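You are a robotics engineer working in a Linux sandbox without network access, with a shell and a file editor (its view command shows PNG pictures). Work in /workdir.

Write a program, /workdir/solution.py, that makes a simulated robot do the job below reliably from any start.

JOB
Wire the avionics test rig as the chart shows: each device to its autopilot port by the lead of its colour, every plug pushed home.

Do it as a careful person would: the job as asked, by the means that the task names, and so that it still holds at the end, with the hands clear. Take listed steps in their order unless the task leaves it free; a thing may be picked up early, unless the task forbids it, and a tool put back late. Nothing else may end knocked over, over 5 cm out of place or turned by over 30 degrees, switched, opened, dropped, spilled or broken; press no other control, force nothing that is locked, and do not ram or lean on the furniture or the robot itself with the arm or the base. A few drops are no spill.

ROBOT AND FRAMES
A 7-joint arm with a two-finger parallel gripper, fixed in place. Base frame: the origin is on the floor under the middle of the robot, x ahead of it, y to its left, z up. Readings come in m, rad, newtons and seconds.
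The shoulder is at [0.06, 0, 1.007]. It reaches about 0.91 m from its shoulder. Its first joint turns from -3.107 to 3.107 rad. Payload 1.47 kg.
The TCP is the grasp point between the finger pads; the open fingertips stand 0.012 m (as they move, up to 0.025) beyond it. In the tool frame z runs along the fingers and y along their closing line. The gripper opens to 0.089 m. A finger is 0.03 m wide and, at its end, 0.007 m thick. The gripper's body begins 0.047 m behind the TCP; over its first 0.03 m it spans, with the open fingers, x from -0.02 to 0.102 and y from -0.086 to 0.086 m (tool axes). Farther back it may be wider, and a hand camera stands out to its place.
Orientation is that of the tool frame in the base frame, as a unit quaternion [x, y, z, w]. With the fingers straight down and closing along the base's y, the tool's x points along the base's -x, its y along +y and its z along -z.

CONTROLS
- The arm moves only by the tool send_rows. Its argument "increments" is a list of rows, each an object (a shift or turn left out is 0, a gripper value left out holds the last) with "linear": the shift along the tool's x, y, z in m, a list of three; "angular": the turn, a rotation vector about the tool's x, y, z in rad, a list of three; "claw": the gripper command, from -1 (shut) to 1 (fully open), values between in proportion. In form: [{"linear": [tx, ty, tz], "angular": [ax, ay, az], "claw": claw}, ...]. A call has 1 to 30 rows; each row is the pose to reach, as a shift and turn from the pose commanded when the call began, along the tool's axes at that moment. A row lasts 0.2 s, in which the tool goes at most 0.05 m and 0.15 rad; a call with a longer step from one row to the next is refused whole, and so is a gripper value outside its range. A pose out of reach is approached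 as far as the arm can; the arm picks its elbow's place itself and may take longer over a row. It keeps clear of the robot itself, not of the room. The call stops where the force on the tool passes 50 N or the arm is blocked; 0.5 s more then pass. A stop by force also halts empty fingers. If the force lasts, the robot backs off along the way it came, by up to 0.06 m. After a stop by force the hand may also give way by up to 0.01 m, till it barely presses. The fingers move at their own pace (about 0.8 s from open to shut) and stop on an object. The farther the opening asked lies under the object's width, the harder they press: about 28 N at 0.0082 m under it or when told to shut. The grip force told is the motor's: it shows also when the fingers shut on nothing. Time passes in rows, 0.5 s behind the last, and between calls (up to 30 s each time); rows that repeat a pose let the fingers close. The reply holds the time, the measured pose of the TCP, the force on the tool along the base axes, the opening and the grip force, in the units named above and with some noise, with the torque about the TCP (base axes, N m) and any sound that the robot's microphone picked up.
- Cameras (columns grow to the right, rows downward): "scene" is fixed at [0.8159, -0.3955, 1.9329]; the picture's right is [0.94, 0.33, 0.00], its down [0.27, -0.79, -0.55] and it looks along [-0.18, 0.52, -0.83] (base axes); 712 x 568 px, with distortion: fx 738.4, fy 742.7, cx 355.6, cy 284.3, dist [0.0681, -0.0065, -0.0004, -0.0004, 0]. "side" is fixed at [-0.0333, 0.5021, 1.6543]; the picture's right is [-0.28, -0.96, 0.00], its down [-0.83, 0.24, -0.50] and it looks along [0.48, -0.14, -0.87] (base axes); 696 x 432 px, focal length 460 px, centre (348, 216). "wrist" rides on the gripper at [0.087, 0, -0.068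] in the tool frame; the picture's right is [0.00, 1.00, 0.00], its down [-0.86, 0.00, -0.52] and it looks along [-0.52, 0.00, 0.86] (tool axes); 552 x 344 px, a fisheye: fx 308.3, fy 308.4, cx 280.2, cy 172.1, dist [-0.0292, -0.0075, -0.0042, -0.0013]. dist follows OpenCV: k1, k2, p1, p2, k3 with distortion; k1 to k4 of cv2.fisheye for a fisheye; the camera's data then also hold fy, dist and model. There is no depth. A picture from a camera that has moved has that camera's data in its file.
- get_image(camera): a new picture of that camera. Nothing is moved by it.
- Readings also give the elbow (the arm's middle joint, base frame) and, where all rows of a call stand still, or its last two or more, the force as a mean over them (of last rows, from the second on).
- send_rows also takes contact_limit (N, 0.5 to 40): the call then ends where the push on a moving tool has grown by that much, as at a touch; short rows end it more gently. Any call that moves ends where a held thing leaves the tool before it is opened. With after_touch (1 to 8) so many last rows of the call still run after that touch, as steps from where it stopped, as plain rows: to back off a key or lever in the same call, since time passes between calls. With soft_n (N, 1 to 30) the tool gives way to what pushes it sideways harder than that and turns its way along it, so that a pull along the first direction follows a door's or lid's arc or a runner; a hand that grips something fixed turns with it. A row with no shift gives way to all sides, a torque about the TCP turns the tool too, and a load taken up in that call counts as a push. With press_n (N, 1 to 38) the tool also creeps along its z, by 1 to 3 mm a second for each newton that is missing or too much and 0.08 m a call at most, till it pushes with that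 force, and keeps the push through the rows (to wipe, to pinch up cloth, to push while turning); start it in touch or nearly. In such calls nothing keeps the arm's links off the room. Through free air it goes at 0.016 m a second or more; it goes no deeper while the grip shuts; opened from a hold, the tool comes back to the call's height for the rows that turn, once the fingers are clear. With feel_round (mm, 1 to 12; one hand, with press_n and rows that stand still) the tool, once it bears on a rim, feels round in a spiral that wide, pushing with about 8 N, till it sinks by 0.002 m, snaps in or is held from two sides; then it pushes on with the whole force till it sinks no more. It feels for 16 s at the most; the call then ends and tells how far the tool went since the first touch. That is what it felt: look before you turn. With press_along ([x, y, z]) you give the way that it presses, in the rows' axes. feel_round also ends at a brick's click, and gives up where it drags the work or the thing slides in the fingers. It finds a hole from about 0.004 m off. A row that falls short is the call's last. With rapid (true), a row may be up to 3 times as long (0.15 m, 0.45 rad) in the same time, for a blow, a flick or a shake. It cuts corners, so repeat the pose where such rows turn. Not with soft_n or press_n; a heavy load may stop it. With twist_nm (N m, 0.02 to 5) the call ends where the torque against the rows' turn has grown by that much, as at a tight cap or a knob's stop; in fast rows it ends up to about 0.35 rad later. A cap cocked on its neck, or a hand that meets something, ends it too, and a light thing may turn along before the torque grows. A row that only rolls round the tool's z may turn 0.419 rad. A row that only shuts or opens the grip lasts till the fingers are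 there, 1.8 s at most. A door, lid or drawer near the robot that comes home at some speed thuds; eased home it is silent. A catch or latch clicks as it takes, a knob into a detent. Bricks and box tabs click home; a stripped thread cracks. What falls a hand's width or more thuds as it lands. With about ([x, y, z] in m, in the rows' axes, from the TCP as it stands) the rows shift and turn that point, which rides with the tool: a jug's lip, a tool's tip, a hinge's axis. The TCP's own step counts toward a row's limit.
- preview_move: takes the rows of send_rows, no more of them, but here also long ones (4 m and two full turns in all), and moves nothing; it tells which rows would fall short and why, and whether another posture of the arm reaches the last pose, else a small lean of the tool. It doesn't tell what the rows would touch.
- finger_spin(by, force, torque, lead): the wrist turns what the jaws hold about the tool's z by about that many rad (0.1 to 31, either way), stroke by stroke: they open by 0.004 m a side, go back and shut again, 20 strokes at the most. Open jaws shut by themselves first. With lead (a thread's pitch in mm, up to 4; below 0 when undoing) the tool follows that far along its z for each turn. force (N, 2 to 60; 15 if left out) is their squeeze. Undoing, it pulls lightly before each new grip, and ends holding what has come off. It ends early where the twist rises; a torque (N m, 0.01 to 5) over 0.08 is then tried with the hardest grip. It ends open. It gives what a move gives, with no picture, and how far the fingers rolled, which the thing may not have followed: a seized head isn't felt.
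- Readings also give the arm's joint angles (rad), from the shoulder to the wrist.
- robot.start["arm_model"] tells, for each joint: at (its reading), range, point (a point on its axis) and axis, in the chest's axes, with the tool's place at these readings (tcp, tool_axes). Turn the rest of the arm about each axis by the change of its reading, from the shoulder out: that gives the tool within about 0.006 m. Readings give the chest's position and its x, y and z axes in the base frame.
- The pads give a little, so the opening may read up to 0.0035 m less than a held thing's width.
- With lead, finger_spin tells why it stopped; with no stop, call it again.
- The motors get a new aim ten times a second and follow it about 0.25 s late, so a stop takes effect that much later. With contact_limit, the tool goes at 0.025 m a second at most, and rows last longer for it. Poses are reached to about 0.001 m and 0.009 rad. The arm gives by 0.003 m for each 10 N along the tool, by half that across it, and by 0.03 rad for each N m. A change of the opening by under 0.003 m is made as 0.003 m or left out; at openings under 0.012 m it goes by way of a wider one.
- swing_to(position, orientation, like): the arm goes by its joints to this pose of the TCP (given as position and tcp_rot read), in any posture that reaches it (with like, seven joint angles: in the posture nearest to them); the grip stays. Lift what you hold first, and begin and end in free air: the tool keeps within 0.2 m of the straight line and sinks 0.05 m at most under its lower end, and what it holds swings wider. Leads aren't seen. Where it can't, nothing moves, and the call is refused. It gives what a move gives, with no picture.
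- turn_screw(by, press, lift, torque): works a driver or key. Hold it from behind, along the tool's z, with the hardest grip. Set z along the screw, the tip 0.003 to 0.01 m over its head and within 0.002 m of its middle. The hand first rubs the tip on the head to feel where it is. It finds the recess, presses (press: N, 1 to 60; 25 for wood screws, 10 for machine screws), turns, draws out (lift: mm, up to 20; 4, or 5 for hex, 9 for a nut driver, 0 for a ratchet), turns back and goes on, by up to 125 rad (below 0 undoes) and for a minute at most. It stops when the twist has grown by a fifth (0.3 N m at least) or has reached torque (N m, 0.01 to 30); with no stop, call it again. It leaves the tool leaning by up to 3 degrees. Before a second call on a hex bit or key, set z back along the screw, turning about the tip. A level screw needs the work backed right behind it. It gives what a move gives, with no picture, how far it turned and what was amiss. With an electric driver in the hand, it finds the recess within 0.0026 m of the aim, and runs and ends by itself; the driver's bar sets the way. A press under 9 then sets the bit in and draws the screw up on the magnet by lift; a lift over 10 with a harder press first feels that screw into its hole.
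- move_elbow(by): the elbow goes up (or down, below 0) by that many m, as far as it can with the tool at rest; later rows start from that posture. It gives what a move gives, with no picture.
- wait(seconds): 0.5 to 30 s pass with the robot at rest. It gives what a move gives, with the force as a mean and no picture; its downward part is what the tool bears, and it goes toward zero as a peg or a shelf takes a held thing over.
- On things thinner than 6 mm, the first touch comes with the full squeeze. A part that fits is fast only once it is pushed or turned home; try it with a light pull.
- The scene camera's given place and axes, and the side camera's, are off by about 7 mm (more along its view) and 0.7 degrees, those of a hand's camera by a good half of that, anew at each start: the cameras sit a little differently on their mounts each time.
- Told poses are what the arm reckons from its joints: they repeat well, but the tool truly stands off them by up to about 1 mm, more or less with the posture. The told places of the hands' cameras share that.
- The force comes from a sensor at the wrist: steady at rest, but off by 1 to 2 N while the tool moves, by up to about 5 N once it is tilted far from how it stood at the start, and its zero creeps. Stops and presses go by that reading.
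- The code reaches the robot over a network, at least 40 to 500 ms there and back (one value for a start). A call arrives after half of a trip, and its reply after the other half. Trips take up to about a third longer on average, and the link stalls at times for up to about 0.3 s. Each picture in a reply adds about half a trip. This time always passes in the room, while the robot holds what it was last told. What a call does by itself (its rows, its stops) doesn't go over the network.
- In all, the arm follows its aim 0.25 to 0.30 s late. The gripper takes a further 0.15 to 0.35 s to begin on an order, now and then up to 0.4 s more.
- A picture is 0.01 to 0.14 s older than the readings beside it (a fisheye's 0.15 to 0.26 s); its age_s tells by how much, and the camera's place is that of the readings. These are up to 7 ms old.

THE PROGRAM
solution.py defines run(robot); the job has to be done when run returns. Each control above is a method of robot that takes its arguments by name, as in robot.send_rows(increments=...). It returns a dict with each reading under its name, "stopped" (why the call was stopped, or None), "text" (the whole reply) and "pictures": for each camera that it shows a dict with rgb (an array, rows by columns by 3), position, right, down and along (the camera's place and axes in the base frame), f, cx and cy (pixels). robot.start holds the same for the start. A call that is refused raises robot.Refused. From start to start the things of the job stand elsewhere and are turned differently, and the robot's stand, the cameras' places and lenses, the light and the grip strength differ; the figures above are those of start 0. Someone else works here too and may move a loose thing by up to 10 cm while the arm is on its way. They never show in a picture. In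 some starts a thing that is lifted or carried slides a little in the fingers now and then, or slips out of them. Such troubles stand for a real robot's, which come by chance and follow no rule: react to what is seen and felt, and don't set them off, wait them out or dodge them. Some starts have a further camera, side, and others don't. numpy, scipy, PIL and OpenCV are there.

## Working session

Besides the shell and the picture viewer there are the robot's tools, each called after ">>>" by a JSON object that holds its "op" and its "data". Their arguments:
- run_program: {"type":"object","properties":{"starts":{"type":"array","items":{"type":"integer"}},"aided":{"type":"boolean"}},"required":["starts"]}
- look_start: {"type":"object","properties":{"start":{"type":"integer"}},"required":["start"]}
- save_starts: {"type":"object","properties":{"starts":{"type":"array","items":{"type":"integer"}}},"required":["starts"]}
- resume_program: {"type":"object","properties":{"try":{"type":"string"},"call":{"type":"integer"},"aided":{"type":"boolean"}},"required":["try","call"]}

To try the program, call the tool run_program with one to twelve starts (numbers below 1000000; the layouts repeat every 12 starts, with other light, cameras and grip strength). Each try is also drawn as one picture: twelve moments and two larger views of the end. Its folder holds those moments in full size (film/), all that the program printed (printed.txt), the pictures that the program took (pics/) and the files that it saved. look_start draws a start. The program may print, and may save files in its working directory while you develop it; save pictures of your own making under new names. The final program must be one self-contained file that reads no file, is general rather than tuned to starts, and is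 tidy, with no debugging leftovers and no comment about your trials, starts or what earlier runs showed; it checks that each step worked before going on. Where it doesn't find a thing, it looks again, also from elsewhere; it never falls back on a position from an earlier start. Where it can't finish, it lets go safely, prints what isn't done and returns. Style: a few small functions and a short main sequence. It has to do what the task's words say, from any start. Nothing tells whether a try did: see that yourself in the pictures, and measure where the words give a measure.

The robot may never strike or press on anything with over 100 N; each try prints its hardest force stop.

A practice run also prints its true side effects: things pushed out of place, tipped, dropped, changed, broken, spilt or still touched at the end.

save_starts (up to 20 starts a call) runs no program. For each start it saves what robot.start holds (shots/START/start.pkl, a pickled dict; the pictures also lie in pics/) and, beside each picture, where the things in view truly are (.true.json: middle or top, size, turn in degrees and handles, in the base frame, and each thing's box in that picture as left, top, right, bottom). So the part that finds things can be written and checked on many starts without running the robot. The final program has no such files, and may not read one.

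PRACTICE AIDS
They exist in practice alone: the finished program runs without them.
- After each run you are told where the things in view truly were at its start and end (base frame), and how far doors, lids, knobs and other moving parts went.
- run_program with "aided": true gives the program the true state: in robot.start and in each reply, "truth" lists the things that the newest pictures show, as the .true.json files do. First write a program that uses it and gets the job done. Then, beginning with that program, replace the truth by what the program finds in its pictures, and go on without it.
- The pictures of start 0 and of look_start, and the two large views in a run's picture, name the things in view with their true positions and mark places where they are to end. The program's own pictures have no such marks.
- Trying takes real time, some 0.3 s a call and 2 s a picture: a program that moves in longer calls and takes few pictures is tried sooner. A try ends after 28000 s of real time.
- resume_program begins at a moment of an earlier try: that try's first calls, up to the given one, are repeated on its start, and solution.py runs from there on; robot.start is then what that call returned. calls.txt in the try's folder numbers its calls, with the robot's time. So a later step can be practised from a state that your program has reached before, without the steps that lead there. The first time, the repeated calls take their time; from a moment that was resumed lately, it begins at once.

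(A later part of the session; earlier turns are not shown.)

>>> {"op": "run_program", "data": {"starts": [0,1,2,3,4,5,6,7,8,9,10,11], "aided": true}}

```text
start 0: the program ran to its end; ended at 277 s after 125 calls; force stops 0; side effects: none; picture: runs/009_start0/film.png
truly, at the start (base frame, m): orange lead middle [0.664, 0.128, 0.732]; orange plug middle [0.542, 0.259, 0.736], turned 43.0 degrees; orange plug middle [0.785, -0.004, 0.736], turned -137.0 degrees; yellow lead middle [0.671, 0.258, 0.732]; yellow plug middle [0.568, 0.404, 0.736], turned 35.0 degrees; yellow plug middle [0.775, 0.112, 0.736], turned -145.0 degrees; purple lead middle [0.618, 0.115, 0.732]; purple plug middle [0.493, 0.244, 0.736], turned 44.0 degrees; purple plug middle [0.741, -0.014, 0.736], turned -136.0 degrees; white lead middle [0.365, 0.435, 0.732]; white plug middle [0.24, 0.564, 0.736], turned 44.0 degrees; white plug middle [0.49, 0.307, 0.736], turned -136.0 degrees; blue lead middle [0.291, 0.455, 0.732]; blue plug middle [0.172, 0.588, 0.736], turned 42.0 degrees; blue plug middle [0.411, 0.321, 0.736], turned -138.0 degrees; green lead middle [0.481, 0.444, 0.732]
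truly, at the end (base frame, m): orange lead middle [0.35, 0.433, 0.734]; orange plug middle [0.347, 0.576, 0.737], turned -45.0 degrees; orange plug middle [0.462, 0.307, 0.736], turned -137.0 degrees; yellow lead middle [0.635, 0.251, 0.733]; yellow plug middle [0.48, 0.338, 0.736], turned 67.0 degrees; yellow plug middle [0.763, 0.129, 0.736], turned -142.0 degrees; purple lead middle [0.615, 0.114, 0.732]; purple plug middle [0.493, 0.245, 0.736], turned 44.0 degrees; purple plug middle [0.741, -0.014, 0.736], turned -136.0 degrees; white lead middle [0.354, 0.424, 0.732]; white plug middle [0.24, 0.559, 0.736], turned 25.0 degrees; white plug middle [0.49, 0.307, 0.736], turned -136.0 degrees; blue lead middle [0.283, 0.447, 0.732]; blue plug middle [0.172, 0.588, 0.736], turned 42.0 degrees; blue plug middle [0.411, 0.32, 0.736], turned -131.0 degrees; green lead middle [0.607, 0.223, 0.732]
the green plug does not go into COMPASS
the red plug does not lie right in the fingers
the yellow plug is hemmed in
the orange plug does not go into AILERON
the white plug is hemmed in
Not done: ['AILERON', 'ELEVATOR', 'RUDDER', 'MOTOR', 'RADIO', 'COMPASS', 'POWER', '1', '2', '3', '4', '5', '6', '7']
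real 1132

start 1: the program ran to its end; ended at 314 s after 160 calls; force stops 0; side effects: none; picture: runs/009_start1/film.png
truly, at the start (base frame, m): orange lead middle [0.748, 0.13, 0.732]; orange plug middle [0.61, 0.245, 0.736], turned 50.0 degrees; orange plug middle [0.886, 0.016, 0.736], turned -130.0 degrees; yellow lead middle [0.669, 0.095, 0.732]; yellow plug middle [0.549, 0.228, 0.736], turned 42.0 degrees; yellow plug middle [0.79, -0.037, 0.736], turned -138.0 degrees; purple lead middle [0.616, 0.04, 0.732]; purple plug middle [0.48, 0.158, 0.736], turned 49.0 degrees; purple plug middle [0.751, -0.077, 0.736], turned -131.0 degrees; white lead middle [0.334, 0.381, 0.732]; white plug middle [0.208, 0.508, 0.736], turned 45.0 degrees; white plug middle [0.461, 0.254, 0.736], turned -135.0 degrees; blue lead middle [0.295, 0.363, 0.732]; blue plug middle [0.166, 0.487, 0.736], turned 46.0 degrees; blue plug middle [0.424, 0.238, 0.736], turned -134.0 degrees; green lead middle [0.453, 0.432, 0.732]
truly, at the end (base frame, m): orange lead middle [0.379, 0.426, 0.743]; orange plug middle [0.355, 0.56, 0.76], turned -45.0 degrees; orange plug middle [0.512, 0.403, 0.76], turned -45.0 degrees; yellow lead middle [0.382, 0.374, 0.739]; yellow plug middle [0.394, 0.521, 0.76], turned -45.0 degrees; yellow plug middle [0.491, 0.246, 0.736], turned -130.0 degrees; purple lead middle [0.616, 0.04, 0.732]; purple plug middle [0.48, 0.158, 0.736], turned 49.0 degrees; purple plug middle [0.751, -0.077, 0.736], turned -131.0 degrees; white lead middle [0.335, 0.381, 0.732]; white plug middle [0.208, 0.508, 0.736], turned 45.0 degrees; white plug middle [0.461, 0.254, 0.736], turned -134.0 degrees; blue lead middle [0.295, 0.363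, 0.732]; blue plug middle [0.166, 0.487, 0.736], turned 46.0 degrees; blue plug middle [0.424, 0.238, 0.736], turned -134.0 degrees; green lead middle [0.633, 0.156, 0.745]
the red plug does not lie right in the fingers
the yellow plug is hemmed in
the yellow plug is hemmed in
the yellow plug does not lie right in the fingers
something is in the way at the yellow plug
Not done: ['RUDDER', 'MOTOR', 'RADIO', 'POWER', '2', '3', '4', '5', '6']
real 1235

start 2: the program ran to its end; ended at 311 s after 158 calls; force stops 0; side effects: none; picture: runs/009_start2/film.png
truly, at the start (base frame, m): orange lead middle [0.556, -0.276, 0.732]; orange plug middle [0.552, -0.096, 0.736], turned 1.0 degrees; orange plug middle [0.559, -0.455, 0.736], turned -179.0 degrees; yellow lead middle [0.673, -0.239, 0.732]; yellow plug middle [0.671, -0.059, 0.736], turned 1.0 degrees; yellow plug middle [0.675, -0.418, 0.736], turned -179.0 degrees; purple lead middle [0.51, -0.283, 0.732]; purple plug middle [0.509, -0.104, 0.736], turned 0.0 degrees; purple plug middle [0.511, -0.462, 0.736], turned -180.0 degrees; white lead middle [0.641, 0.12, 0.733]; white plug middle [0.675, 0.296, 0.736], turned -11.0 degrees; white plug middle [0.607, -0.056, 0.736], turned 169.0 degrees; blue lead middle [0.548, 0.179, 0.733]; blue plug middle [0.544, 0.357, 0.736], turned 0.0 degrees; blue plug middle [0.549, 0.001, 0.736], turned 178.0 degrees; green lead middle [0.645, 0.19, 0.733]
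truly, at the end (base frame, m): orange lead middle [0.528, -0.282, 0.733]; orange plug middle [0.525, -0.111, 0.737], turned -20.0 degrees; orange plug middle [0.559, -0.455, 0.736], turned -179.0 degrees; yellow lead middle [0.667, -0.239, 0.732]; yellow plug middle [0.652, -0.06, 0.736], turned 5.0 degrees; yellow plug middle [0.675, -0.418, 0.736], turned -179.0 degrees; purple lead middle [0.502, -0.283, 0.732]; purple plug middle [0.505, -0.105, 0.736], turned -13.0 degrees; purple plug middle [0.511, -0.462, 0.736], turned -180.0 degrees; white lead middle [0.622, 0.016, 0.746]; white plug middle [0.697, 0.13, 0.76], turned 91.0 degrees; white plug middle [0.697, -0.071, 0.76], turned 90.0 degrees; blue lead middle [0.548, 0.171, 0.733]; blue plug middle [0.544, 0.355, 0.736], turned 0.0 degrees; blue plug middle [0.548, -0.012, 0.736], turned 177.0 degrees; green lead middle [0.574, -0.191, 0.737]
a pose is out of the arm's reach
a pose is out of the arm's reach
a pose is out of the arm's reach
a pose is out of the arm's reach
the yellow plug is hemmed in
Not done: ['AILERON', 'ELEVATOR', 'RUDDER', 'RADIO', 'POWER', '1', '2', '3', '4', '6', '7']
real 1502

start 3: the program ran to its end; ended at 308 s after 137 calls; force stops 1, the hardest at 50 N; side effects: none; picture: runs/009_start3/film.png
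truly, at the start (base frame, m): orange lead middle [0.413, -0.257, 0.732]; orange plug middle [0.414, -0.078, 0.736], turned 0.0 degrees; orange plug middle [0.412, -0.436, 0.736], turned 180.0 degrees; yellow lead middle [0.507, -0.279, 0.732]; yellow plug middle [0.481, -0.102, 0.736], turned 8.0 degrees; yellow plug middle [0.532, -0.457, 0.736], turned -172.0 degrees; purple lead middle [0.362, -0.265, 0.732]; purple plug middle [0.357, -0.085, 0.736], turned 2.0 degrees; purple plug middle [0.367, -0.444, 0.736], turned -178.0 degrees; white lead middle [0.414, 0.195, 0.732]; white plug middle [0.422, 0.374, 0.736], turned -3.0 degrees; white plug middle [0.406, 0.016, 0.736], turned 177.0 degrees; blue lead middle [0.352, 0.163, 0.732]; blue plug middle [0.358, 0.342, 0.736], turned -2.0 degrees; blue plug middle [0.346, -0.017, 0.736], turned 178.0 degrees; green lead middle [0.532, 0.086, 0.732]
truly, at the end (base frame, m): orange lead middle [0.451, 0.166, 0.74]; orange plug middle [0.547, 0.295, 0.76], turned -90.0 degrees; orange plug middle [0.425, -0.011, 0.736], turned 179.0 degrees; yellow lead middle [0.473, 0.119, 0.743]; yellow plug middle [0.547, 0.24, 0.76], turned -90.0 degrees; yellow plug middle [0.547, 0.001, 0.76], turned -90.0 degrees; purple lead middle [0.362, -0.265, 0.732]; purple plug middle [0.357, -0.085, 0.736], turned 2.0 degrees; purple plug middle [0.367, -0.444, 0.736], turned -178.0 degrees; white lead middle [0.414, 0.195, 0.732]; white plug middle [0.422, 0.374, 0.736], turned -3.0 degrees; white plug middle [0.406, 0.016, 0.736], turned 177.0 degrees; blue lead middle [0.352, 0.163, 0.732]; blue plug middle [0.358, 0.342, 0.736], turned -2.0 degrees; blue plug middle [0.346, -0.017, 0.736], turned 178.0 degrees; green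 lead middle [0.532, 0.085, 0.732]
the green plug does not lie right in the fingers
the red plug does not lie right in the fingers
the green plug does not lie right in the fingers
the orange plug does not lie right in the fingers
the orange plug does not lie right in the fingers
Not done: ['RUDDER', 'MOTOR', 'RADIO', 'COMPASS', 'POWER', '1', '2', '4', '5', '6', '7']
real 1084

start 4: the program ran to its end; ended at 687 s after 321 calls; force stops 0; side effects: none; picture: runs/009_start4/film.png
truly, at the start (base frame, m): orange lead middle [0.504, -0.21, 0.732]; orange plug middle [0.506, -0.031, 0.736], turned -1.0 degrees; orange plug middle [0.502, -0.389, 0.736], turned 179.0 degrees; yellow lead middle [0.638, -0.21, 0.732]; yellow plug middle [0.649, -0.031, 0.736], turned -3.0 degrees; yellow plug middle [0.628, -0.389, 0.736], turned 177.0 degrees; purple lead middle [0.456, -0.221, 0.732]; purple plug middle [0.454, -0.041, 0.736], turned 1.0 degrees; purple plug middle [0.458, -0.4, 0.736], turned -179.0 degrees; white lead middle [0.518, 0.242, 0.732]; white plug middle [0.516, 0.421, 0.736], turned 0.0 degrees; white plug middle [0.519, 0.063, 0.736], turned -180.0 degrees; blue lead middle [0.458, 0.197, 0.732]; blue plug middle [0.446, 0.376, 0.736], turned 4.0 degrees; blue plug middle [0.471, 0.018, 0.736], turned -176.0 degrees; green lead middle [0.64, 0.232, 0.732]
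truly, at the end (base frame, m): orange lead middle [0.568, 0.233, 0.744]; orange plug middle [0.647, 0.345, 0.76], turned -90.0 degrees; orange plug middle [0.647, 0.124, 0.76], turned -90.0 degrees; yellow lead middle [0.615, -0.209, 0.732]; yellow plug middle [0.599, -0.029, 0.736], turned 3.0 degrees; yellow plug middle [0.628, -0.388, 0.736], turned 178.0 degrees; purple lead middle [0.556, 0.168, 0.744]; purple plug middle [0.647, 0.235, 0.76], turned -90.0 degrees; purple plug middle [0.647, 0.087, 0.76], turned -90.0 degrees; white lead middle [0.566, 0.076, 0.746]; white plug middle [0.647, 0.18, 0.76], turned -90.0 degrees; white plug middle [0.647, -0.021, 0.761], turned -90.0 degrees; blue lead middle [0.558, -0.063, 0.747]; blue plug middle [0.647, 0.015, 0.76], turned -90.0 degrees; blue plug middle [0.647, -0.15, 0.76], turned -90.0 degrees; green lead middle [0.558, -0.135, 0.743]
the yellow plug does not lie right in the fingers
the red plug does not lie right in the fingers
the yellow plug is hemmed in
the red plug does not lie right in the fingers
the yellow plug has slipped out
Not done: ['ELEVATOR', 'POWER', '3', '6']
real 2657

start 5: the program ran to its end; ended at 425 s after 193 calls; force stops 1, the hardest at 55 N; side effects: none; picture: runs/009_start5/film.png
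truly, at the start (base frame, m): orange lead middle [0.419, -0.172, 0.732]; orange plug middle [0.419, 0.008, 0.736], turned 0.0 degrees; orange plug middle [0.42, -0.351, 0.736], turned -180.0 degrees; yellow lead middle [0.482, -0.165, 0.732]; yellow plug middle [0.489, 0.014, 0.736], turned -2.0 degrees; yellow plug middle [0.475, -0.344, 0.736], turned 178.0 degrees; purple lead middle [0.357, -0.157, 0.732]; purple plug middle [0.36, 0.022, 0.736], turned -1.0 degrees; purple plug middle [0.354, -0.336, 0.736], turned 179.0 degrees; white lead middle [0.418, 0.287, 0.732]; white plug middle [0.419, 0.466, 0.736], turned 0.0 degrees; white plug middle [0.417, 0.107, 0.736], turned 180.0 degrees; blue lead middle [0.346, 0.287, 0.732]; blue plug middle [0.345, 0.466, 0.736], turned 0.0 degrees; blue plug middle [0.347, 0.108, 0.736], turned -180.0 degrees; green lead middle [0.519, 0.268, 0.732]
truly, at the end (base frame, m): orange lead middle [0.454, 0.261, 0.738]; orange plug middle [0.544, 0.395, 0.757], turned -89.0 degrees; orange plug middle [0.431, 0.083, 0.736], turned -180.0 degrees; yellow lead middle [0.475, 0.219, 0.744]; yellow plug middle [0.547, 0.34, 0.76], turned -90.0 degrees; yellow plug middle [0.547, 0.101, 0.76], turned -90.0 degrees; purple lead middle [0.357, -0.157, 0.732]; purple plug middle [0.36, 0.022, 0.736], turned -1.0 degrees; purple plug middle [0.354, -0.336, 0.736], turned 179.0 degrees; white lead middle [0.416, 0.287, 0.732]; white plug middle [0.419, 0.466, 0.736], turned 0.0 degrees; white plug middle [0.417, 0.109, 0.736], turned -178.0 degrees; blue lead middle [0.346, 0.287, 0.732]; blue plug middle [0.345, 0.466, 0.736], turned 0.0 degrees; blue plug middle [0.347, 0.108, 0.736], turned -180.0 degrees; green lead middle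 [0.457, -0.088, 0.744]
the green plug is hemmed in
a pose is out of the arm's reach
the red plug does not lie right in the fingers
a pose is out of the arm's reach
the orange plug has slipped out
Not done: ['AILERON', 'RUDDER', 'MOTOR', 'RADIO', 'POWER', '1', '2', '4', '5', '6']
real 1689

start 6: the program ran to its end; ended at 564 s after 283 calls; force stops 0; side effects: none; picture: runs/009_start6/film.png
truly, at the start (base frame, m): orange lead middle [0.177, -0.541, 0.732]; orange plug middle [0.302, -0.412, 0.736], turned -44.0 degrees; orange plug middle [0.053, -0.669, 0.736], turned 136.0 degrees; yellow lead middle [0.238, -0.643, 0.732]; yellow plug middle [0.371, -0.523, 0.736], turned -48.0 degrees; yellow plug middle [0.104, -0.763, 0.736], turned 132.0 degrees; purple lead middle [0.139, -0.52, 0.732]; purple plug middle [0.261, -0.388, 0.736], turned -43.0 degrees; purple plug middle [0.018, -0.651, 0.736], turned 137.0 degrees; white lead middle [0.478, -0.237, 0.732]; white plug middle [0.603, -0.108, 0.736], turned -44.0 degrees; white plug middle [0.353, -0.365, 0.736], turned 136.0 degrees; blue lead middle [0.47, -0.182, 0.732]; blue plug middle [0.593, -0.052, 0.736], turned -43.0 degrees; blue plug middle [0.347, -0.313, 0.736], turned 137.0 degrees; green lead middle [0.606, -0.305, 0.732]
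truly, at the end (base frame, m): orange lead middle [0.534, -0.269, 0.745]; orange plug middle [0.666, -0.249, 0.76], turned -135.0 degrees; orange plug middle [0.509, -0.406, 0.76], turned -136.0 degrees; yellow lead middle [0.489, -0.321, 0.745]; yellow plug middle [0.627, -0.288, 0.76], turned -135.0 degrees; yellow plug middle [0.458, -0.457, 0.76], turned -136.0 degrees; purple lead middle [0.476, -0.31, 0.745]; purple plug middle [0.588, -0.327, 0.76], turned -135.0 degrees; purple plug middle [0.484, -0.431, 0.761], turned -135.0 degrees; white lead middle [0.433, -0.37, 0.742]; white plug middle [0.55, -0.366, 0.76], turned -135.0 degrees; white plug middle [0.407, -0.507, 0.76], turned -136.0 degrees; blue lead middle [0.317, -0.472, 0.743]; blue plug middle [0.433, -0.482, 0.76], turned -136.0 degrees; blue plug middle [0.316, -0.599, 0.76], turned -135.0 degrees; green lead middle [0.604, -0.308, 0.732]
the green plug does not lie right in the fingers
the red plug does not lie right in the fingers
the green plug is hemmed in
the red plug does not lie right in the fingers
the red plug does not lie right in the fingers
Not done: ['COMPASS', 'POWER', '6', '7']
real 2133

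start 7: the program ran to its end; ended at 687 s after 310 calls; force stops 0; side effects: none; picture: runs/009_start7/film.png
truly, at the start (base frame, m): orange lead middle [0.599, 0.128, 0.732]; orange plug middle [0.471, 0.253, 0.736], turned 45.0 degrees; orange plug middle [0.726, 0.002, 0.736], turned -135.0 degrees; yellow lead middle [0.683, 0.231, 0.732]; yellow plug middle [0.544, 0.355, 0.736], turned 52.0 degrees; yellow plug middle [0.828, 0.136, 0.736], turned -128.0 degrees; purple lead middle [0.555, 0.109, 0.732]; purple plug middle [0.425, 0.233, 0.736], turned 46.0 degrees; purple plug middle [0.684, -0.015, 0.736], turned -134.0 degrees; white lead middle [0.277, 0.452, 0.732]; white plug middle [0.151, 0.58, 0.736], turned 45.0 degrees; white plug middle [0.403, 0.325, 0.736], turned -135.0 degrees; blue lead middle [0.223, 0.431, 0.732]; blue plug middle [0.107, 0.567, 0.736], turned 41.0 degrees; blue plug middle [0.341, 0.295, 0.736], turned -139.0 degrees; green lead middle [0.403, 0.458, 0.732]
truly, at the end (base frame, m): orange lead middle [0.305, 0.497, 0.744]; orange plug middle [0.284, 0.63, 0.76], turned -44.0 degrees; orange plug middle [0.441, 0.474, 0.76], turned -45.0 degrees; yellow lead middle [0.37, 0.449, 0.743]; yellow plug middle [0.323, 0.592, 0.76], turned -44.0 degrees; yellow plug middle [0.492, 0.423, 0.76], turned -46.0 degrees; purple lead middle [0.345, 0.441, 0.744]; purple plug middle [0.362, 0.553, 0.76], turned -45.0 degrees; purple plug middle [0.467, 0.448, 0.76], turned -45.0 degrees; white lead middle [0.412, 0.385, 0.742]; white plug middle [0.401, 0.514, 0.76], turned -45.0 degrees; white plug middle [0.543, 0.372, 0.76], turned -45.0 degrees; blue lead middle [0.51, 0.279, 0.744]; blue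 plug middle [0.518, 0.397, 0.76], turned -45.0 degrees; blue plug middle [0.635, 0.281, 0.76], turned -45.0 degrees; green lead middle [0.565, 0.222, 0.743]
the red plug does not lie right in the fingers
the red plug does not lie right in the fingers
the red plug does not lie right in the fingers
the red plug does not lie right in the fingers
the red plug does not lie right in the fingers
Not done: ['POWER', '6']
real 2865

start 8: the program ran to its end; ended at 463 s after 232 calls; force stops 0; side effects: none; picture: runs/009_start8/film.png
truly, at the start (base frame, m): orange lead middle [0.56, -0.268, 0.732]; orange plug middle [0.568, -0.089, 0.736], turned -3.0 degrees; orange plug middle [0.552, -0.447, 0.736], turned 177.0 degrees; yellow lead middle [0.7, -0.284, 0.732]; yellow plug middle [0.688, -0.102, 0.736], turned 8.0 degrees; yellow plug middle [0.738, -0.457, 0.736], turned -172.0 degrees; purple lead middle [0.506, -0.288, 0.732]; purple plug middle [0.497, -0.109, 0.736], turned 3.0 degrees; purple plug middle [0.516, -0.467, 0.736], turned -177.0 degrees; white lead middle [0.563, 0.177, 0.732]; white plug middle [0.562, 0.356, 0.736], turned 0.0 degrees; white plug middle [0.565, -0.002, 0.736], turned -180.0 degrees; blue lead middle [0.498, 0.193, 0.732]; blue plug middle [0.498, 0.372, 0.736], turned 0.0 degrees; blue plug middle [0.498, 0.014, 0.736], turned 180.0 degrees; green lead middle [0.687, 0.203, 0.732]
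truly, at the end (base frame, m): orange lead middle [0.619, 0.182, 0.744]; orange plug middle [0.697, 0.295, 0.76], turned -89.0 degrees; orange plug middle [0.697, 0.073, 0.76], turned -90.0 degrees; yellow lead middle [0.625, 0.111, 0.743]; yellow plug middle [0.697, 0.24, 0.76], turned -89.0 degrees; yellow plug middle [0.697, 0.001, 0.76], turned -91.0 degrees; purple lead middle [0.546, -0.244, 0.732]; purple plug middle [0.576, -0.064, 0.736], turned -8.0 degrees; purple plug middle [0.52, -0.424, 0.736], turned 173.0 degrees; white lead middle [0.615, 0.027, 0.744]; white plug middle [0.697, 0.13, 0.76], turned -90.0 degrees; white plug middle [0.697, -0.071, 0.76], turned -90.0 degrees; blue lead middle [0.607, -0.104, 0.745]; blue plug middle [0.697, -0.035, 0.76], turned -90.0 degrees; blue plug middle [0.697, -0.2, 0.76], turned -91.0 degrees; green lead middle [0.687, 0.203, 0.732]
the red plug does not lie right in the fingers
the green plug is hemmed in
the red plug is hemmed in
the green plug is hemmed in
the purple plug does not lie right in the fingers
Not done: ['RUDDER', 'COMPASS', 'POWER', '2', '6', '7']
real 1722

start 9: the program ran to its end; ended at 250 s after 129 calls; force stops 0; side effects: none; picture: runs/009_start9/film.png
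truly, at the start (base frame, m): orange lead middle [0.553, -0.273, 0.732]; orange plug middle [0.55, -0.093, 0.736], turned 1.0 degrees; orange plug middle [0.556, -0.452, 0.736], turned -179.0 degrees; yellow lead middle [0.631, -0.244, 0.732]; yellow plug middle [0.666, -0.068, 0.736], turned -11.0 degrees; yellow plug middle [0.597, -0.42, 0.736], turned 169.0 degrees; purple lead middle [0.515, -0.249, 0.732]; purple plug middle [0.51, -0.069, 0.736], turned 2.0 degrees; purple plug middle [0.521, -0.428, 0.736], turned -178.0 degrees; white lead middle [0.561, 0.187, 0.732]; white plug middle [0.558, 0.366, 0.736], turned 1.0 degrees; white plug middle [0.564, 0.008, 0.736], turned -179.0 degrees; blue lead middle [0.559, 0.116, 0.737]; blue plug middle [0.539, 0.295, 0.736], turned 8.0 degrees; blue plug middle [0.59, -0.059, 0.736], turned -172.0 degrees; green lead middle [0.672, 0.211, 0.732]
truly, at the end (base frame, m): orange lead middle [0.553, -0.273, 0.732]; orange plug middle [0.55, -0.093, 0.736], turned 1.0 degrees; orange plug middle [0.556, -0.452, 0.736], turned -179.0 degrees; yellow lead middle [0.627, 0.126, 0.742]; yellow plug middle [0.697, 0.24, 0.76], turned -89.0 degrees; yellow plug middle [0.696, 0.002, 0.761], turned -94.0 degrees; purple lead middle [0.515, -0.249, 0.732]; purple plug middle [0.51, -0.069, 0.736], turned 2.0 degrees; purple plug middle [0.521, -0.428, 0.736], turned -178.0 degrees; white lead middle [0.561, 0.187, 0.732]; white plug middle [0.558, 0.366, 0.736], turned 1.0 degrees; white plug middle [0.564, 0.008, 0.736], turned -179.0 degrees; blue lead middle [0.559, 0.116, 0.737]; blue plug middle [0.539, 0.295, 0.736], turned 8.0 degrees; blue plug middle [0.59, -0.059, 0.736], turned -172.0 degrees; green lead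 middle [0.627, -0.132, 0.74]
the green plug does not lie right in the fingers
something is in the way at the green plug
something is in the way at the green plug
something is in the way at the green plug
the red plug does not lie right in the fingers
Not done: ['AILERON', 'RUDDER', 'MOTOR', 'RADIO', 'POWER', '1', '2', '4', '5', '6', '7']
real 1023

start 10: the program ran to its end; ended at 577 s after 240 calls; force stops 0; side effects: none; picture: runs/009_start10/film.png
truly, at the start (base frame, m): orange lead middle [0.219, -0.5, 0.732]; orange plug middle [0.377, -0.414, 0.736], turned -61.0 degrees; orange plug middle [0.062, -0.585, 0.736], turned 119.0 degrees; yellow lead middle [0.216, -0.504, 0.733]; yellow plug middle [0.323, -0.376, 0.736], turned -58.0 degrees; yellow plug middle [0.114, -0.636, 0.736], turned 123.0 degrees; purple lead middle [0.166, -0.418, 0.732]; purple plug middle [0.298, -0.297, 0.736], turned -48.0 degrees; purple plug middle [0.034, -0.539, 0.736], turned 132.0 degrees; white lead middle [0.514, -0.149, 0.732]; white plug middle [0.64, -0.022, 0.736], turned -45.0 degrees; white plug middle [0.387, -0.275, 0.736], turned 135.0 degrees; blue lead middle [0.48, -0.124, 0.732]; blue plug middle [0.6, 0.009, 0.736], turned -42.0 degrees; blue plug middle [0.36, -0.257, 0.736], turned 138.0 degrees; green lead middle [0.571, -0.219, 0.732]
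truly, at the end (base frame, m): orange lead middle [0.531, -0.203, 0.741]; orange plug middle [0.665, -0.178, 0.76], turned -134.0 degrees; orange plug middle [0.509, -0.335, 0.76], turned -135.0 degrees; yellow lead middle [0.536, -0.24, 0.74]; yellow plug middle [0.597, -0.18, 0.741], turned -92.0 degrees; yellow plug middle [0.428, -0.345, 0.736], turned -89.0 degrees; purple lead middle [0.164, -0.415, 0.732]; purple plug middle [0.298, -0.296, 0.736], turned -50.0 degrees; purple plug middle [0.034, -0.539, 0.736], turned 132.0 degrees; white lead middle [0.424, -0.32, 0.745]; white plug middle [0.549, -0.295, 0.76], turned -135.0 degrees; white plug middle [0.407, -0.437, 0.76], turned -136.0 degrees; blue lead middle [0.473, -0.133, 0.732]; blue plug middle [0.595, 0.004, 0.736], turned -42.0 degrees; blue plug middle [0.346, -0.265, 0.736], turned 132.0 degrees; green lead middle [0.252, -0.46, 0.743]
the red plug does not lie right in the fingers
a pose is out of the arm's reach
a pose is out of the arm's reach
the red plug is hemmed in
a pose is out of the arm's reach
Not done: ['ELEVATOR', 'RUDDER', 'RADIO', 'POWER', '2', '3', '4', '6']
real 2637

start 11: the program ran to its end; ended at 361 s after 174 calls; force stops 0; side effects: none; picture: runs/009_start11/film.png
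truly, at the start (base frame, m): orange lead middle [0.514, -0.248, 0.732]; orange plug middle [0.518, -0.069, 0.736], turned -1.0 degrees; orange plug middle [0.509, -0.427, 0.736], turned 179.0 degrees; yellow lead middle [0.619, -0.259, 0.732]; yellow plug middle [0.614, -0.079, 0.736], turned 2.0 degrees; yellow plug middle [0.625, -0.438, 0.736], turned -178.0 degrees; purple lead middle [0.459, -0.288, 0.732]; purple plug middle [0.465, -0.109, 0.736], turned -2.0 degrees; purple plug middle [0.452, -0.467, 0.736], turned 178.0 degrees; white lead middle [0.516, 0.198, 0.732]; white plug middle [0.52, 0.377, 0.736], turned -1.0 degrees; white plug middle [0.511, 0.019, 0.736], turned 179.0 degrees; blue lead middle [0.473, 0.154, 0.732]; blue plug middle [0.472, 0.333, 0.736], turned 0.0 degrees; blue plug middle [0.474, -0.025, 0.736], turned -180.0 degrees; green lead middle [0.622, 0.175, 0.732]
truly, at the end (base frame, m): orange lead middle [0.568, 0.184, 0.744]; orange plug middle [0.647, 0.295, 0.76], turned -89.0 degrees; orange plug middle [0.647, 0.073, 0.76], turned -90.0 degrees; yellow lead middle [0.573, 0.12, 0.743]; yellow plug middle [0.647, 0.24, 0.76], turned -89.0 degrees; yellow plug middle [0.646, 0.001, 0.76], turned -91.0 degrees; purple lead middle [0.459, -0.288, 0.732]; purple plug middle [0.465, -0.109, 0.736], turned -2.0 degrees; purple plug middle [0.452, -0.467, 0.736], turned 178.0 degrees; white lead middle [0.527, -0.086, 0.734]; white plug middle [0.515, 0.028, 0.736], turned -36.0 degrees; white plug middle [0.618, -0.088, 0.739], turned -41.0 degrees; blue lead middle [0.473, 0.154, 0.732]; blue plug middle [0.472, 0.333, 0.736], turned 0.0 degrees; blue plug middle [0.474, -0.025, 0.736], turned -179.0 degrees; green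 lead middle [0.617, 0.18, 0.732]
the green plug is hemmed in
the red plug does not lie right in the fingers
a pose is out of the arm's reach
a pose is out of the arm's reach
the green plug is hemmed in
Not done: ['RUDDER', 'MOTOR', 'RADIO', 'COMPASS', 'POWER', '2', '4', '5', '6', '7']
real 1501
```

```bash
cd /workdir; for s in 0 1 2 3; do echo "=== $s"; python dev/show.py 009_start$s | awk '/^[<>!]/||/STOP/||/REACH/' | grep -v -e 'fit_rig' -e 'match_rig' -e 'survey' -e 'let_go' -e '> inspect' -e '> plan' | cut -c1-170; done
```

```text
=== 0
> locate_rig 
< choose y(-22,18,81°,1.25) ELEVATOR y(-82,-336,-99°,1.12)
< inspect y(-18,23,81°,1.38)
< plan_grasp 33.2279 True 0.0090
> take_by_ends y(-18,23,81°,1.38) 0.0090
< take_by_ends y(-18,23,81°,1.38) [-0.0269 0.0244 0.0349 -0.1571 0.0000]
> set_down y(-18,23,81°,1.38) [-0.0269 0.0244 0.0349 -0.1571 0.0000]
< choose g(-71,-70,-96°,1.47) COMPASS g(-41,290,87°,1.38)
< inspect g(-77,-64,-96°,1.48)
< plan_grasp 1.9072 False -0.0080
> take_by_sides g(-77,-64,-96°,1.48) -0.0080 COMPASS
< take_by_sides g(-77,-64,-96°,1.48) [-0.0761 -0.0555 0.0314 -1.6755 0.1047]
< plan_pull -0.1550 -0.3500
> carry g(-77,-64,-96°,1.48) [-0.0761 -0.0555 0.0314 -1.6755 0.1047] COMPASS -0.1550 -0.3500
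> insert g(-77,-64,-96°,1.48) [-0.0761 -0.0555 0.0314 -1.6755 0.1047] COMPASS
  41 104s -30.4 -231.2 55.0 -0.2 5.4 w16.1 F -3 -0 -0 J3=0.3 lim24  STOP  
  44 109s -30.2 -230.5 55.3 0.2 4.9 w16.1 F -2 0 -1 J3=0.3 lim24  STOP  
  47 114s -30.5 -230.0 54.7 -0.4 5.2 w16.1 F -2 -0 -1 J3=0.3 lim24  STOP  
  50 119s -30.0 -233.6 54.6 0.1 4.7 w16.1 F -2 0 0 J3=0.3 lim24  STOP  
  53 124s -30.3 -230.9 52.4 -0.0 5.0 w16.1 F -3 0 -1 J3=0.3 lim24  STOP  
  56 129s -30.5 -231.9 58.3 -0.0 5.6 w16.1 F -3 -1 -1 J3=0.3 lim24  STOP  
! insert the green plug does not go into COMPASS
> set_down g(-77,-64,-96°,1.48) [-0.0761 -0.0555 0.0314 -1.6755 0.1047]
< choose r(-121,78,-102°,1.47) POWER r(-61,433,84°,1.25)
< inspect r(-127,83,-102°,1.51)
< plan_grasp 0.0000 False 0.0000
> take_by_sides r(-127,83,-102°,1.51) 0.0000 POWER
! take_by_sides the red plug does not lie right in the fingers
< choose y(-130,34,111°,1.29) ELEVATOR y(-79,-315,-99°,1.20)
< inspect y(-126,40,111°,1.42)
< plan_grasp 154.4602 True 0.0030
< choose o(-143,-66,84°,1.26) AILERON o(-157,-425,-93°,1.11)
< inspect o(-139,-60,84°,1.43)
< plan_grasp 2.4000 False -0.0160
> take_by_sides o(-139,-60,84°,1.43) -0.0160 AILERON
< take_by_sides o(-139,-60,84°,1.43) [-0.1399 -0.0685 0.0308 1.4661 0.1047]
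< plan_pull -0.1950 0.3600
> carry o(-139,-60,84°,1.43) [-0.1399 -0.0685 0.0308 1.4661 0.1047] AILERON -0.1950 0.3600
> insert o(-139,-60,84°,1.43) [-0.1399 -0.0685 0.0308 1.4661 0.1047] AILERON
  95 224s -29.2 329.4 52.9 -0.0 4.8 w16.1 F -3 -0 -0 J3=-0.1 lim24  STOP  
  98 229s -29.0 331.3 55.2 -0.0 4.5 w16.1 F -1 0 -1 J3=-0.1 lim24  STOP  
  101 234s -29.6 331.8 53.3 -0.1 5.6 w16.1 F -3 0 -0 J3=-0.1 lim24  STOP  
  104 239s -29.1 327.5 54.2 0.2 5.0 w16.1 F -4 -1 0 J3=-0.1 lim24  STOP  
  107 244s -29.1 329.4 52.4 -0.3 5.3 w16.1 F -3 -0 0 J3=-0.1 lim24  STOP  
  110 249s -28.9 329.2 58.0 0.1 4.8 w16.1 F -2 0 -0 J3=-0.1 lim24  STOP  
! insert the orange plug does not go into AILERON
> set_down o(-139,-60,84°,1.43) [-0.1399 -0.0685 0.0308 1.4661 0.1047]
< choose w(-145,7,-93°,1.45) 5 w(-145,362,72°,1.36)
< inspect w(-151,12,-93°,1.52)
< plan_grasp 229.9412 True 0.0000
=== 1
> locate_rig 
< choose g(-54,-8,-96°,1.46) COMPASS g(-15,349,84°,1.32)
< inspect g(-53,-8,-96°,1.47)
< plan_grasp 0.0000 False 0.0000
> take_by_sides g(-53,-8,-96°,1.47) 0.0000 COMPASS
< take_by_sides g(-53,-8,-96°,1.47) [-0.0521 0.0005 0.0314 -1.6755 0.1047]
< plan_pull -0.0750 -0.2300
> carry g(-53,-8,-96°,1.47) [-0.0521 0.0005 0.0314 -1.6755 0.1047] COMPASS -0.0750 -0.2300
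> insert g(-53,-8,-96°,1.47) [-0.0521 0.0005 0.0314 -1.6755 0.1047] COMPASS
  28 59s -21.9 -229.9 55.2 -0.0 5.7 w16.1 F 6 -2 -4 J3=0.3 lim24  STOP snap 
< choose g(-64,76,78°,1.46) 7
< inspect g(-64,75,78°,1.48)
< plan_grasp 27.7000 True -0.0090
> take_by_ends g(-64,75,78°,1.48) -0.0090
< take_by_ends g(-64,75,78°,1.48) [-0.0552 0.0731 0.0364 -0.2094 0.0000]
> set_down g(-64,75,78°,1.48) [-0.0552 0.0731 0.0364 -0.2094 0.0000]
< choose g(-53,17,60°,1.44) 7
< inspect g(-54,16,60°,1.48)
< plan_grasp 0.0000 False 0.0000
> take_by_sides g(-54,16,60°,1.48) 0.0000 7
< take_by_sides g(-54,16,60°,1.48) [-0.0583 0.0086 0.0304 1.0472 0.1047]
< plan_pull -0.0800 -0.1080
> carry g(-54,16,60°,1.48) [-0.0583 0.0086 0.0304 1.0472 0.1047] 7 -0.0800 -0.1080
> insert g(-54,16,60°,1.48) [-0.0583 0.0086 0.0304 1.0472 0.1047] 7
  58 114s -23.6 -108.3 54.4 -0.1 5.7 w16.1 F -4 1 1 J3=-0.2 lim24  STOP snap 
< choose o(-54,-75,96°,1.23) AILERON o(-21,-433,-84°,1.03)
< inspect o(-56,-75,96°,1.46)
< plan_grasp 4.8000 False 0.0320
> take_by_sides o(-56,-75,96°,1.46) 0.0320 AILERON
< take_by_sides o(-56,-75,96°,1.46) [-0.0551 -0.0835 0.0290 1.6755 0.1047]
< plan_pull -0.0550 0.3300
> carry o(-56,-75,96°,1.46) [-0.0551 -0.0835 0.0290 1.6755 0.1047] AILERON -0.0550 0.3300
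> insert o(-56,-75,96°,1.46) [-0.0551 -0.0835 0.0290 1.6755 0.1047] AILERON
  76 159s -23.0 330.5 52.6 -0.0 5.3 w16.1 F -3 -0 0 J3=0.0 lim24  STOP snap 
< choose o(-63,20,-81°,1.30) 1
< inspect o(-63,20,-81°,1.40)
< plan_grasp 19.7142 False 0.0000
> take_by_sides o(-63,20,-81°,1.40) 0.0000 1
< take_by_sides o(-63,20,-81°,1.40) [-0.0643 0.0284 0.0310 -1.4137 0.1047]
< plan_pull -0.0800 0.1080
> carry o(-63,20,-81°,1.40) [-0.0643 0.0284 0.0310 -1.4137 0.1047] 1 -0.0800 0.1080
> insert o(-63,20,-81°,1.40) [-0.0643 0.0284 0.0310 -1.4137 0.1047] 1
  93 188s -21.8 108.3 54.8 -0.0 5.7 w16.1 F 7 -0 -4 J3=0.2 lim24  STOP snap 
< choose r(-87,61,-90°,1.43) POWER r(-87,420,87°,1.26)
< inspect r(-87,60,-90°,1.51)
< plan_grasp 0.0000 False 0.0000
> take_by_sides r(-87,60,-90°,1.51) 0.0000 POWER
! take_by_sides the red plug does not lie right in the fingers
< choose y(-134,-54,66°,1.18) ELEVATOR y(-127,-402,-93°,1.06)
< inspect y(-135,-54,66°,1.40)
< plan_grasp 0.0000 False 0.0000
> take_by_sides y(-135,-54,66°,1.40) 0.0000 ELEVATOR
< take_by_sides y(-135,-54,66°,1.40) [-0.1385 -0.0618 0.0315 1.1519 0.1047]
< plan_pull -0.1050 0.3650
> carry y(-135,-54,66°,1.40) [-0.1385 -0.0618 0.0315 1.1519 0.1047] ELEVATOR -0.1050 0.3650
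> insert y(-135,-54,66°,1.40) [-0.1385 -0.0618 0.0315 1.1519 0.1047] ELEVATOR
  122 252s -22.5 275.4 55.7 0.2 5.0 w16.1 F -3 -0 0 J3=-0.0 lim24  STOP snap 
< choose y(-140,12,-87°,1.24) 3
< inspect y(-140,12,-87°,1.41)
< plan_grasp 100.2705 True 0.0090
< choose y(-140,13,-87°,1.25) 3
< inspect y(-140,12,-87°,1.41)
< plan_grasp 116.5856 True 0.0090
< choose y(-140,13,-87°,1.28) 3
< inspect y(-140,13,-87°,1.40)
< plan_grasp 104.5141 True 0.0090
> take_by_ends y(-140,13,-87°,1.40) 0.0090
  144 290s -130.8 12.8 38.6 2.7 -0.0 w36.3 F -0 -0 0 J3=0.1 lim3  STOP  
! take_by_ends the yellow plug does not lie right in the fingers
< choose y(-139,13,-84°,1.28) 3
< inspect y(-139,12,-84°,1.42)
< plan_grasp 96.2042 True 0.0090
> take_by_ends y(-139,12,-84°,1.42) 0.0090
  155 309s -130.5 13.0 38.7 6.0 -0.1 w36.3 F -0 -0 1 J3=0.1 lim3  STOP  
! take_by_ends something is in the way at the yellow plug
=== 2
> locate_rig 
< choose y(-37,-27,93°,1.24) ELEVATOR y(-33,-386,-87°,1.04)
< inspect y(-38,-25,93°,1.41)
< plan_grasp 25.0000 True 0.0000
> take_by_ends y(-38,-25,93°,1.41) 0.0000
< take_by_ends y(-38,-25,93°,1.41) [-0.0380 -0.0250 0.0367 0.0524 0.0000]
> set_down y(-38,-25,93°,1.41) [-0.0380 -0.0250 0.0367 0.0524 0.0000]
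< choose g(-62,47,-87°,1.39) COMPASS g(-62,405,87°,1.27)
< inspect g(-62,47,-87°,1.49)
< plan_grasp 0.0000 False 0.0000
> take_by_sides g(-62,47,-87°,1.49) 0.0000 COMPASS
< take_by_sides g(-62,47,-87°,1.49) [-0.0624 0.0555 0.0315 -1.5184 0.1047]
< plan_pull -0.1450 -0.2300
> carry g(-62,47,-87°,1.49) [-0.0624 0.0555 0.0315 -1.5184 0.1047] COMPASS -0.1450 -0.2300
> insert g(-62,47,-87°,1.49) [-0.0624 0.0555 0.0315 -1.5184 0.1047] COMPASS
  41 90s -20.9 -230.8 55.4 -0.1 5.3 w16.0 F -1 -1 -0 J3=0.2 lim24  STOP snap 
< choose g(-143,82,96°,1.41) 7
< inspect g(-143,81,96°,1.48)
< plan_grasp 2.4000 False 0.0160
> take_by_sides g(-143,81,96°,1.48) 0.0160 7
< take_by_sides g(-143,81,96°,1.48) [-0.1421 0.0725 0.0316 1.6755 0.1047]
< plan_pull -0.1430 -0.1080
> carry g(-143,81,96°,1.48) [-0.1421 0.0725 0.0316 1.6755 0.1047] 7 -0.1430 -0.1080
> insert g(-143,81,96°,1.48) [-0.1421 0.0725 0.0316 1.6755 0.1047] 7
! insert a pose is out of the arm's reach
> set_down g(-143,81,96°,1.48) [-0.1421 0.0725 0.0316 1.6755 0.1047]
! set_down a pose is out of the arm's reach
< choose g(-94,-88,15°,1.42) 7
< inspect g(-94,-87,18°,1.49)
< plan_grasp 1.2000 False 0.0080
> take_by_sides g(-94,-87,18°,1.49) 0.0080 7
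< take_by_sides g(-94,-87,18°,1.49) [-0.1021 -0.0896 0.0311 0.3142 0.1047]
< plan_pull -0.0940 -0.1080
> carry g(-94,-87,18°,1.49) [-0.1021 -0.0896 0.0311 0.3142 0.1047] 7 -0.0940 -0.1080
> insert g(-94,-87,18°,1.49) [-0.1021 -0.0896 0.0311 0.3142 0.1047] 7
! insert a pose is out of the arm's reach
> set_down g(-94,-87,18°,1.49) [-0.1021 -0.0896 0.0311 0.3142 0.1047]
! set_down a pose is out of the arm's reach
< choose g(-77,-86,9°,1.40) 7
< inspect g(-77,-86,9°,1.48)
< plan_grasp 1.2000 False 0.0080
> take_by_sides g(-77,-86,9°,1.48) 0.0080 7
< take_by_sides g(-77,-86,9°,1.48) [-0.0854 -0.0873 0.0310 0.1571 0.1047]
< plan_pull -0.0800 -0.1080
> carry g(-77,-86,9°,1.48) [-0.0854 -0.0873 0.0310 0.1571 0.1047] 7 -0.0800 -0.1080
> insert g(-77,-86,9°,1.48) [-0.0854 -0.0873 0.0310 0.1571 0.1047] 7
! insert a pose is out of the arm's reach
> set_down g(-77,-86,9°,1.48) [-0.0854 -0.0873 0.0310 0.1571 0.1047]
! set_down a pose is out of the arm's reach
< choose w(-64,32,72°,1.45) MOTOR w(-88,-257,-51°,1.32)
< inspect w(-66,32,72°,1.52)
< plan_grasp 0.0000 False 0.0000
> take_by_sides w(-66,32,72°,1.52) 0.0000 MOTOR
< take_by_sides w(-66,32,72°,1.52) [-0.0686 0.0239 0.0313 1.2566 0.1047]
< plan_pull -0.0650 0.1650
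> carry w(-66,32,72°,1.52) [-0.0686 0.0239 0.0313 1.2566 0.1047] MOTOR -0.0650 0.1650
> insert w(-66,32,72°,1.52) [-0.0686 0.0239 0.0313 1.2566 0.1047] MOTOR
  112 224s -20.2 164.7 55.1 -0.2 5.5 w16.0 F -1 -1 1 J3=-0.3 lim24  STOP snap 
< choose w(-109,-154,-99°,1.46) 5
< inspect w(-108,-152,-96°,1.50)
< plan_grasp 0.0000 False 0.0000
> take_by_sides w(-108,-152,-96°,1.50) 0.0000 5
< take_by_sides w(-108,-152,-96°,1.50) [-0.1071 -0.1435 0.0315 -1.6755 0.1047]
< plan_pull -0.1080 -0.0360
> carry w(-108,-152,-96°,1.50) [-0.1071 -0.1435 0.0315 -1.6755 0.1047] 5 -0.1080 -0.0360
> insert w(-108,-152,-96°,1.50) [-0.1071 -0.1435 0.0315 -1.6755 0.1047] 5
  129 259s -20.3 -36.5 54.9 0.1 4.8 w16.0 F 0 -2 -1 J3=0.3 lim24  STOP snap 
< choose g(-51,82,42°,1.44) 7
< inspect g(-52,82,42°,1.48)
< plan_grasp 8.9553 False 0.0240
> take_by_sides g(-52,82,42°,1.48) 0.0240 7
< take_by_sides g(-52,82,42°,1.48) [-0.0583 0.0763 0.0309 0.7330 0.1047]
< plan_pull -0.0800 -0.1080
> carry g(-52,82,42°,1.48) [-0.0583 0.0763 0.0309 0.7330 0.1047] 7 -0.0800 -0.1080
> insert g(-52,82,42°,1.48) [-0.0583 0.0763 0.0309 0.7330 0.1047] 7
! insert a pose is out of the arm's reach
> set_down g(-52,82,42°,1.48) [-0.0583 0.0763 0.0309 0.7330 0.1047]
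! set_down a pose is out of the arm's reach
< choose y(-57,-26,93°,1.16) ELEVATOR y(-33,-386,-87°,1.06)
< inspect y(-58,-26,93°,1.25)
< plan_grasp 174.8937 True -0.0090
=== 3
> locate_rig 
< choose g(-30,-57,-93°,1.38) COMPASS g(-23,303,87°,1.28)
< inspect g(-31,-57,-93°,1.47)
< plan_grasp 25.0000 True 0.0000
> take_by_ends g(-31,-57,-93°,1.47) 0.0000
! take_by_ends the green plug does not lie right in the fingers
< choose y(-77,-68,96°,1.28) ELEVATOR y(-26,-424,-81°,1.25)
< inspect y(-78,-68,99°,1.39)
< plan_grasp 0.0000 False 0.0000
> take_by_sides y(-78,-68,99°,1.39) 0.0000 ELEVATOR
< take_by_sides y(-78,-68,99°,1.39) [-0.0767 -0.0764 0.0311 1.7279 0.1047]
< plan_pull -0.0650 0.3650
> carry y(-78,-68,99°,1.39) [-0.0767 -0.0764 0.0311 1.7279 0.1047] ELEVATOR -0.0650 0.3650
> insert y(-78,-68,99°,1.39) [-0.0767 -0.0764 0.0311 1.7279 0.1047] ELEVATOR
  44 110s -22.4 275.6 55.1 0.0 5.3 w15.9 F -3 0 -2 J3=-0.0 lim24  STOP snap 
< choose y(-47,9,-78°,1.15) 3
< inspect y(-48,9,-78°,1.39)
< plan_grasp 0.0000 False 0.0000
> take_by_sides y(-48,9,-78°,1.39) 0.0000 3
< take_by_sides y(-48,9,-78°,1.39) [-0.0498 0.0173 0.0309 -1.3614 0.1047]
< plan_pull -0.0800 0.0360
> carry y(-48,9,-78°,1.39) [-0.0498 0.0173 0.0309 -1.3614 0.1047] 3 -0.0800 0.0360
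> insert y(-48,9,-78°,1.39) [-0.0498 0.0173 0.0309 -1.3614 0.1047] 3
  61 144s -24.4 36.0 54.6 0.1 5.5 w15.9 F -2 1 -0 J3=-0.1 lim24  STOP snap 
< choose r(-86,16,-99°,1.45) POWER r(-35,372,84°,1.46)
< inspect r(-87,17,-99°,1.53)
< plan_grasp 0.0000 False 0.0000
> take_by_sides r(-87,17,-99°,1.53) 0.0000 POWER
! take_by_sides the red plug does not lie right in the fingers
< choose g(-29,-57,-93°,1.39) COMPASS g(-24,303,90°,0.99)
< inspect g(-30,-56,-93°,1.47)
< plan_grasp 25.0000 True 0.0000
> take_by_ends g(-30,-56,-93°,1.47) 0.0000
! take_by_ends the green plug does not lie right in the fingers
< choose o(-145,-44,90°,1.17) AILERON o(-147,-403,-93°,0.97)
< inspect o(-145,-44,90°,1.42)
< plan_grasp 0.0000 False 0.0000
> take_by_sides o(-145,-44,90°,1.42) 0.0000 AILERON
< take_by_sides o(-145,-44,90°,1.42) [-0.1450 -0.0525 0.0305 1.5708 0.1047]
< plan_pull -0.1150 0.3300
> carry o(-145,-44,90°,1.42) [-0.1450 -0.0525 0.0305 1.5708 0.1047] AILERON -0.1150 0.3300
> insert o(-145,-44,90°,1.42) [-0.1450 -0.0525 0.0305 1.5708 0.1047] AILERON
  109 253s -23.0 330.6 54.8 0.0 5.6 w15.9 F -4 -0 1 J3=0.1 lim24  STOP snap 
< choose o(-136,30,-87°,1.24) 1
< inspect o(-136,30,-87°,1.38)
< plan_grasp 30.9079 True 0.0090
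> take_by_ends o(-136,30,-87°,1.38) 0.0090
! take_by_ends the orange plug does not lie right in the fingers
< choose o(-135,28,-87°,1.21) 1
< inspect o(-136,28,-87°,1.41)
< plan_grasp 28.1323 True 0.0090
> take_by_ends o(-136,28,-87°,1.41) 0.0090
  131 300s -126.9 27.7 36.9 3.0 -0.1 w0.0 F 0 1 -0 J3=-0.4   STOP  
! take_by_ends the orange plug does not lie right in the fingers
```

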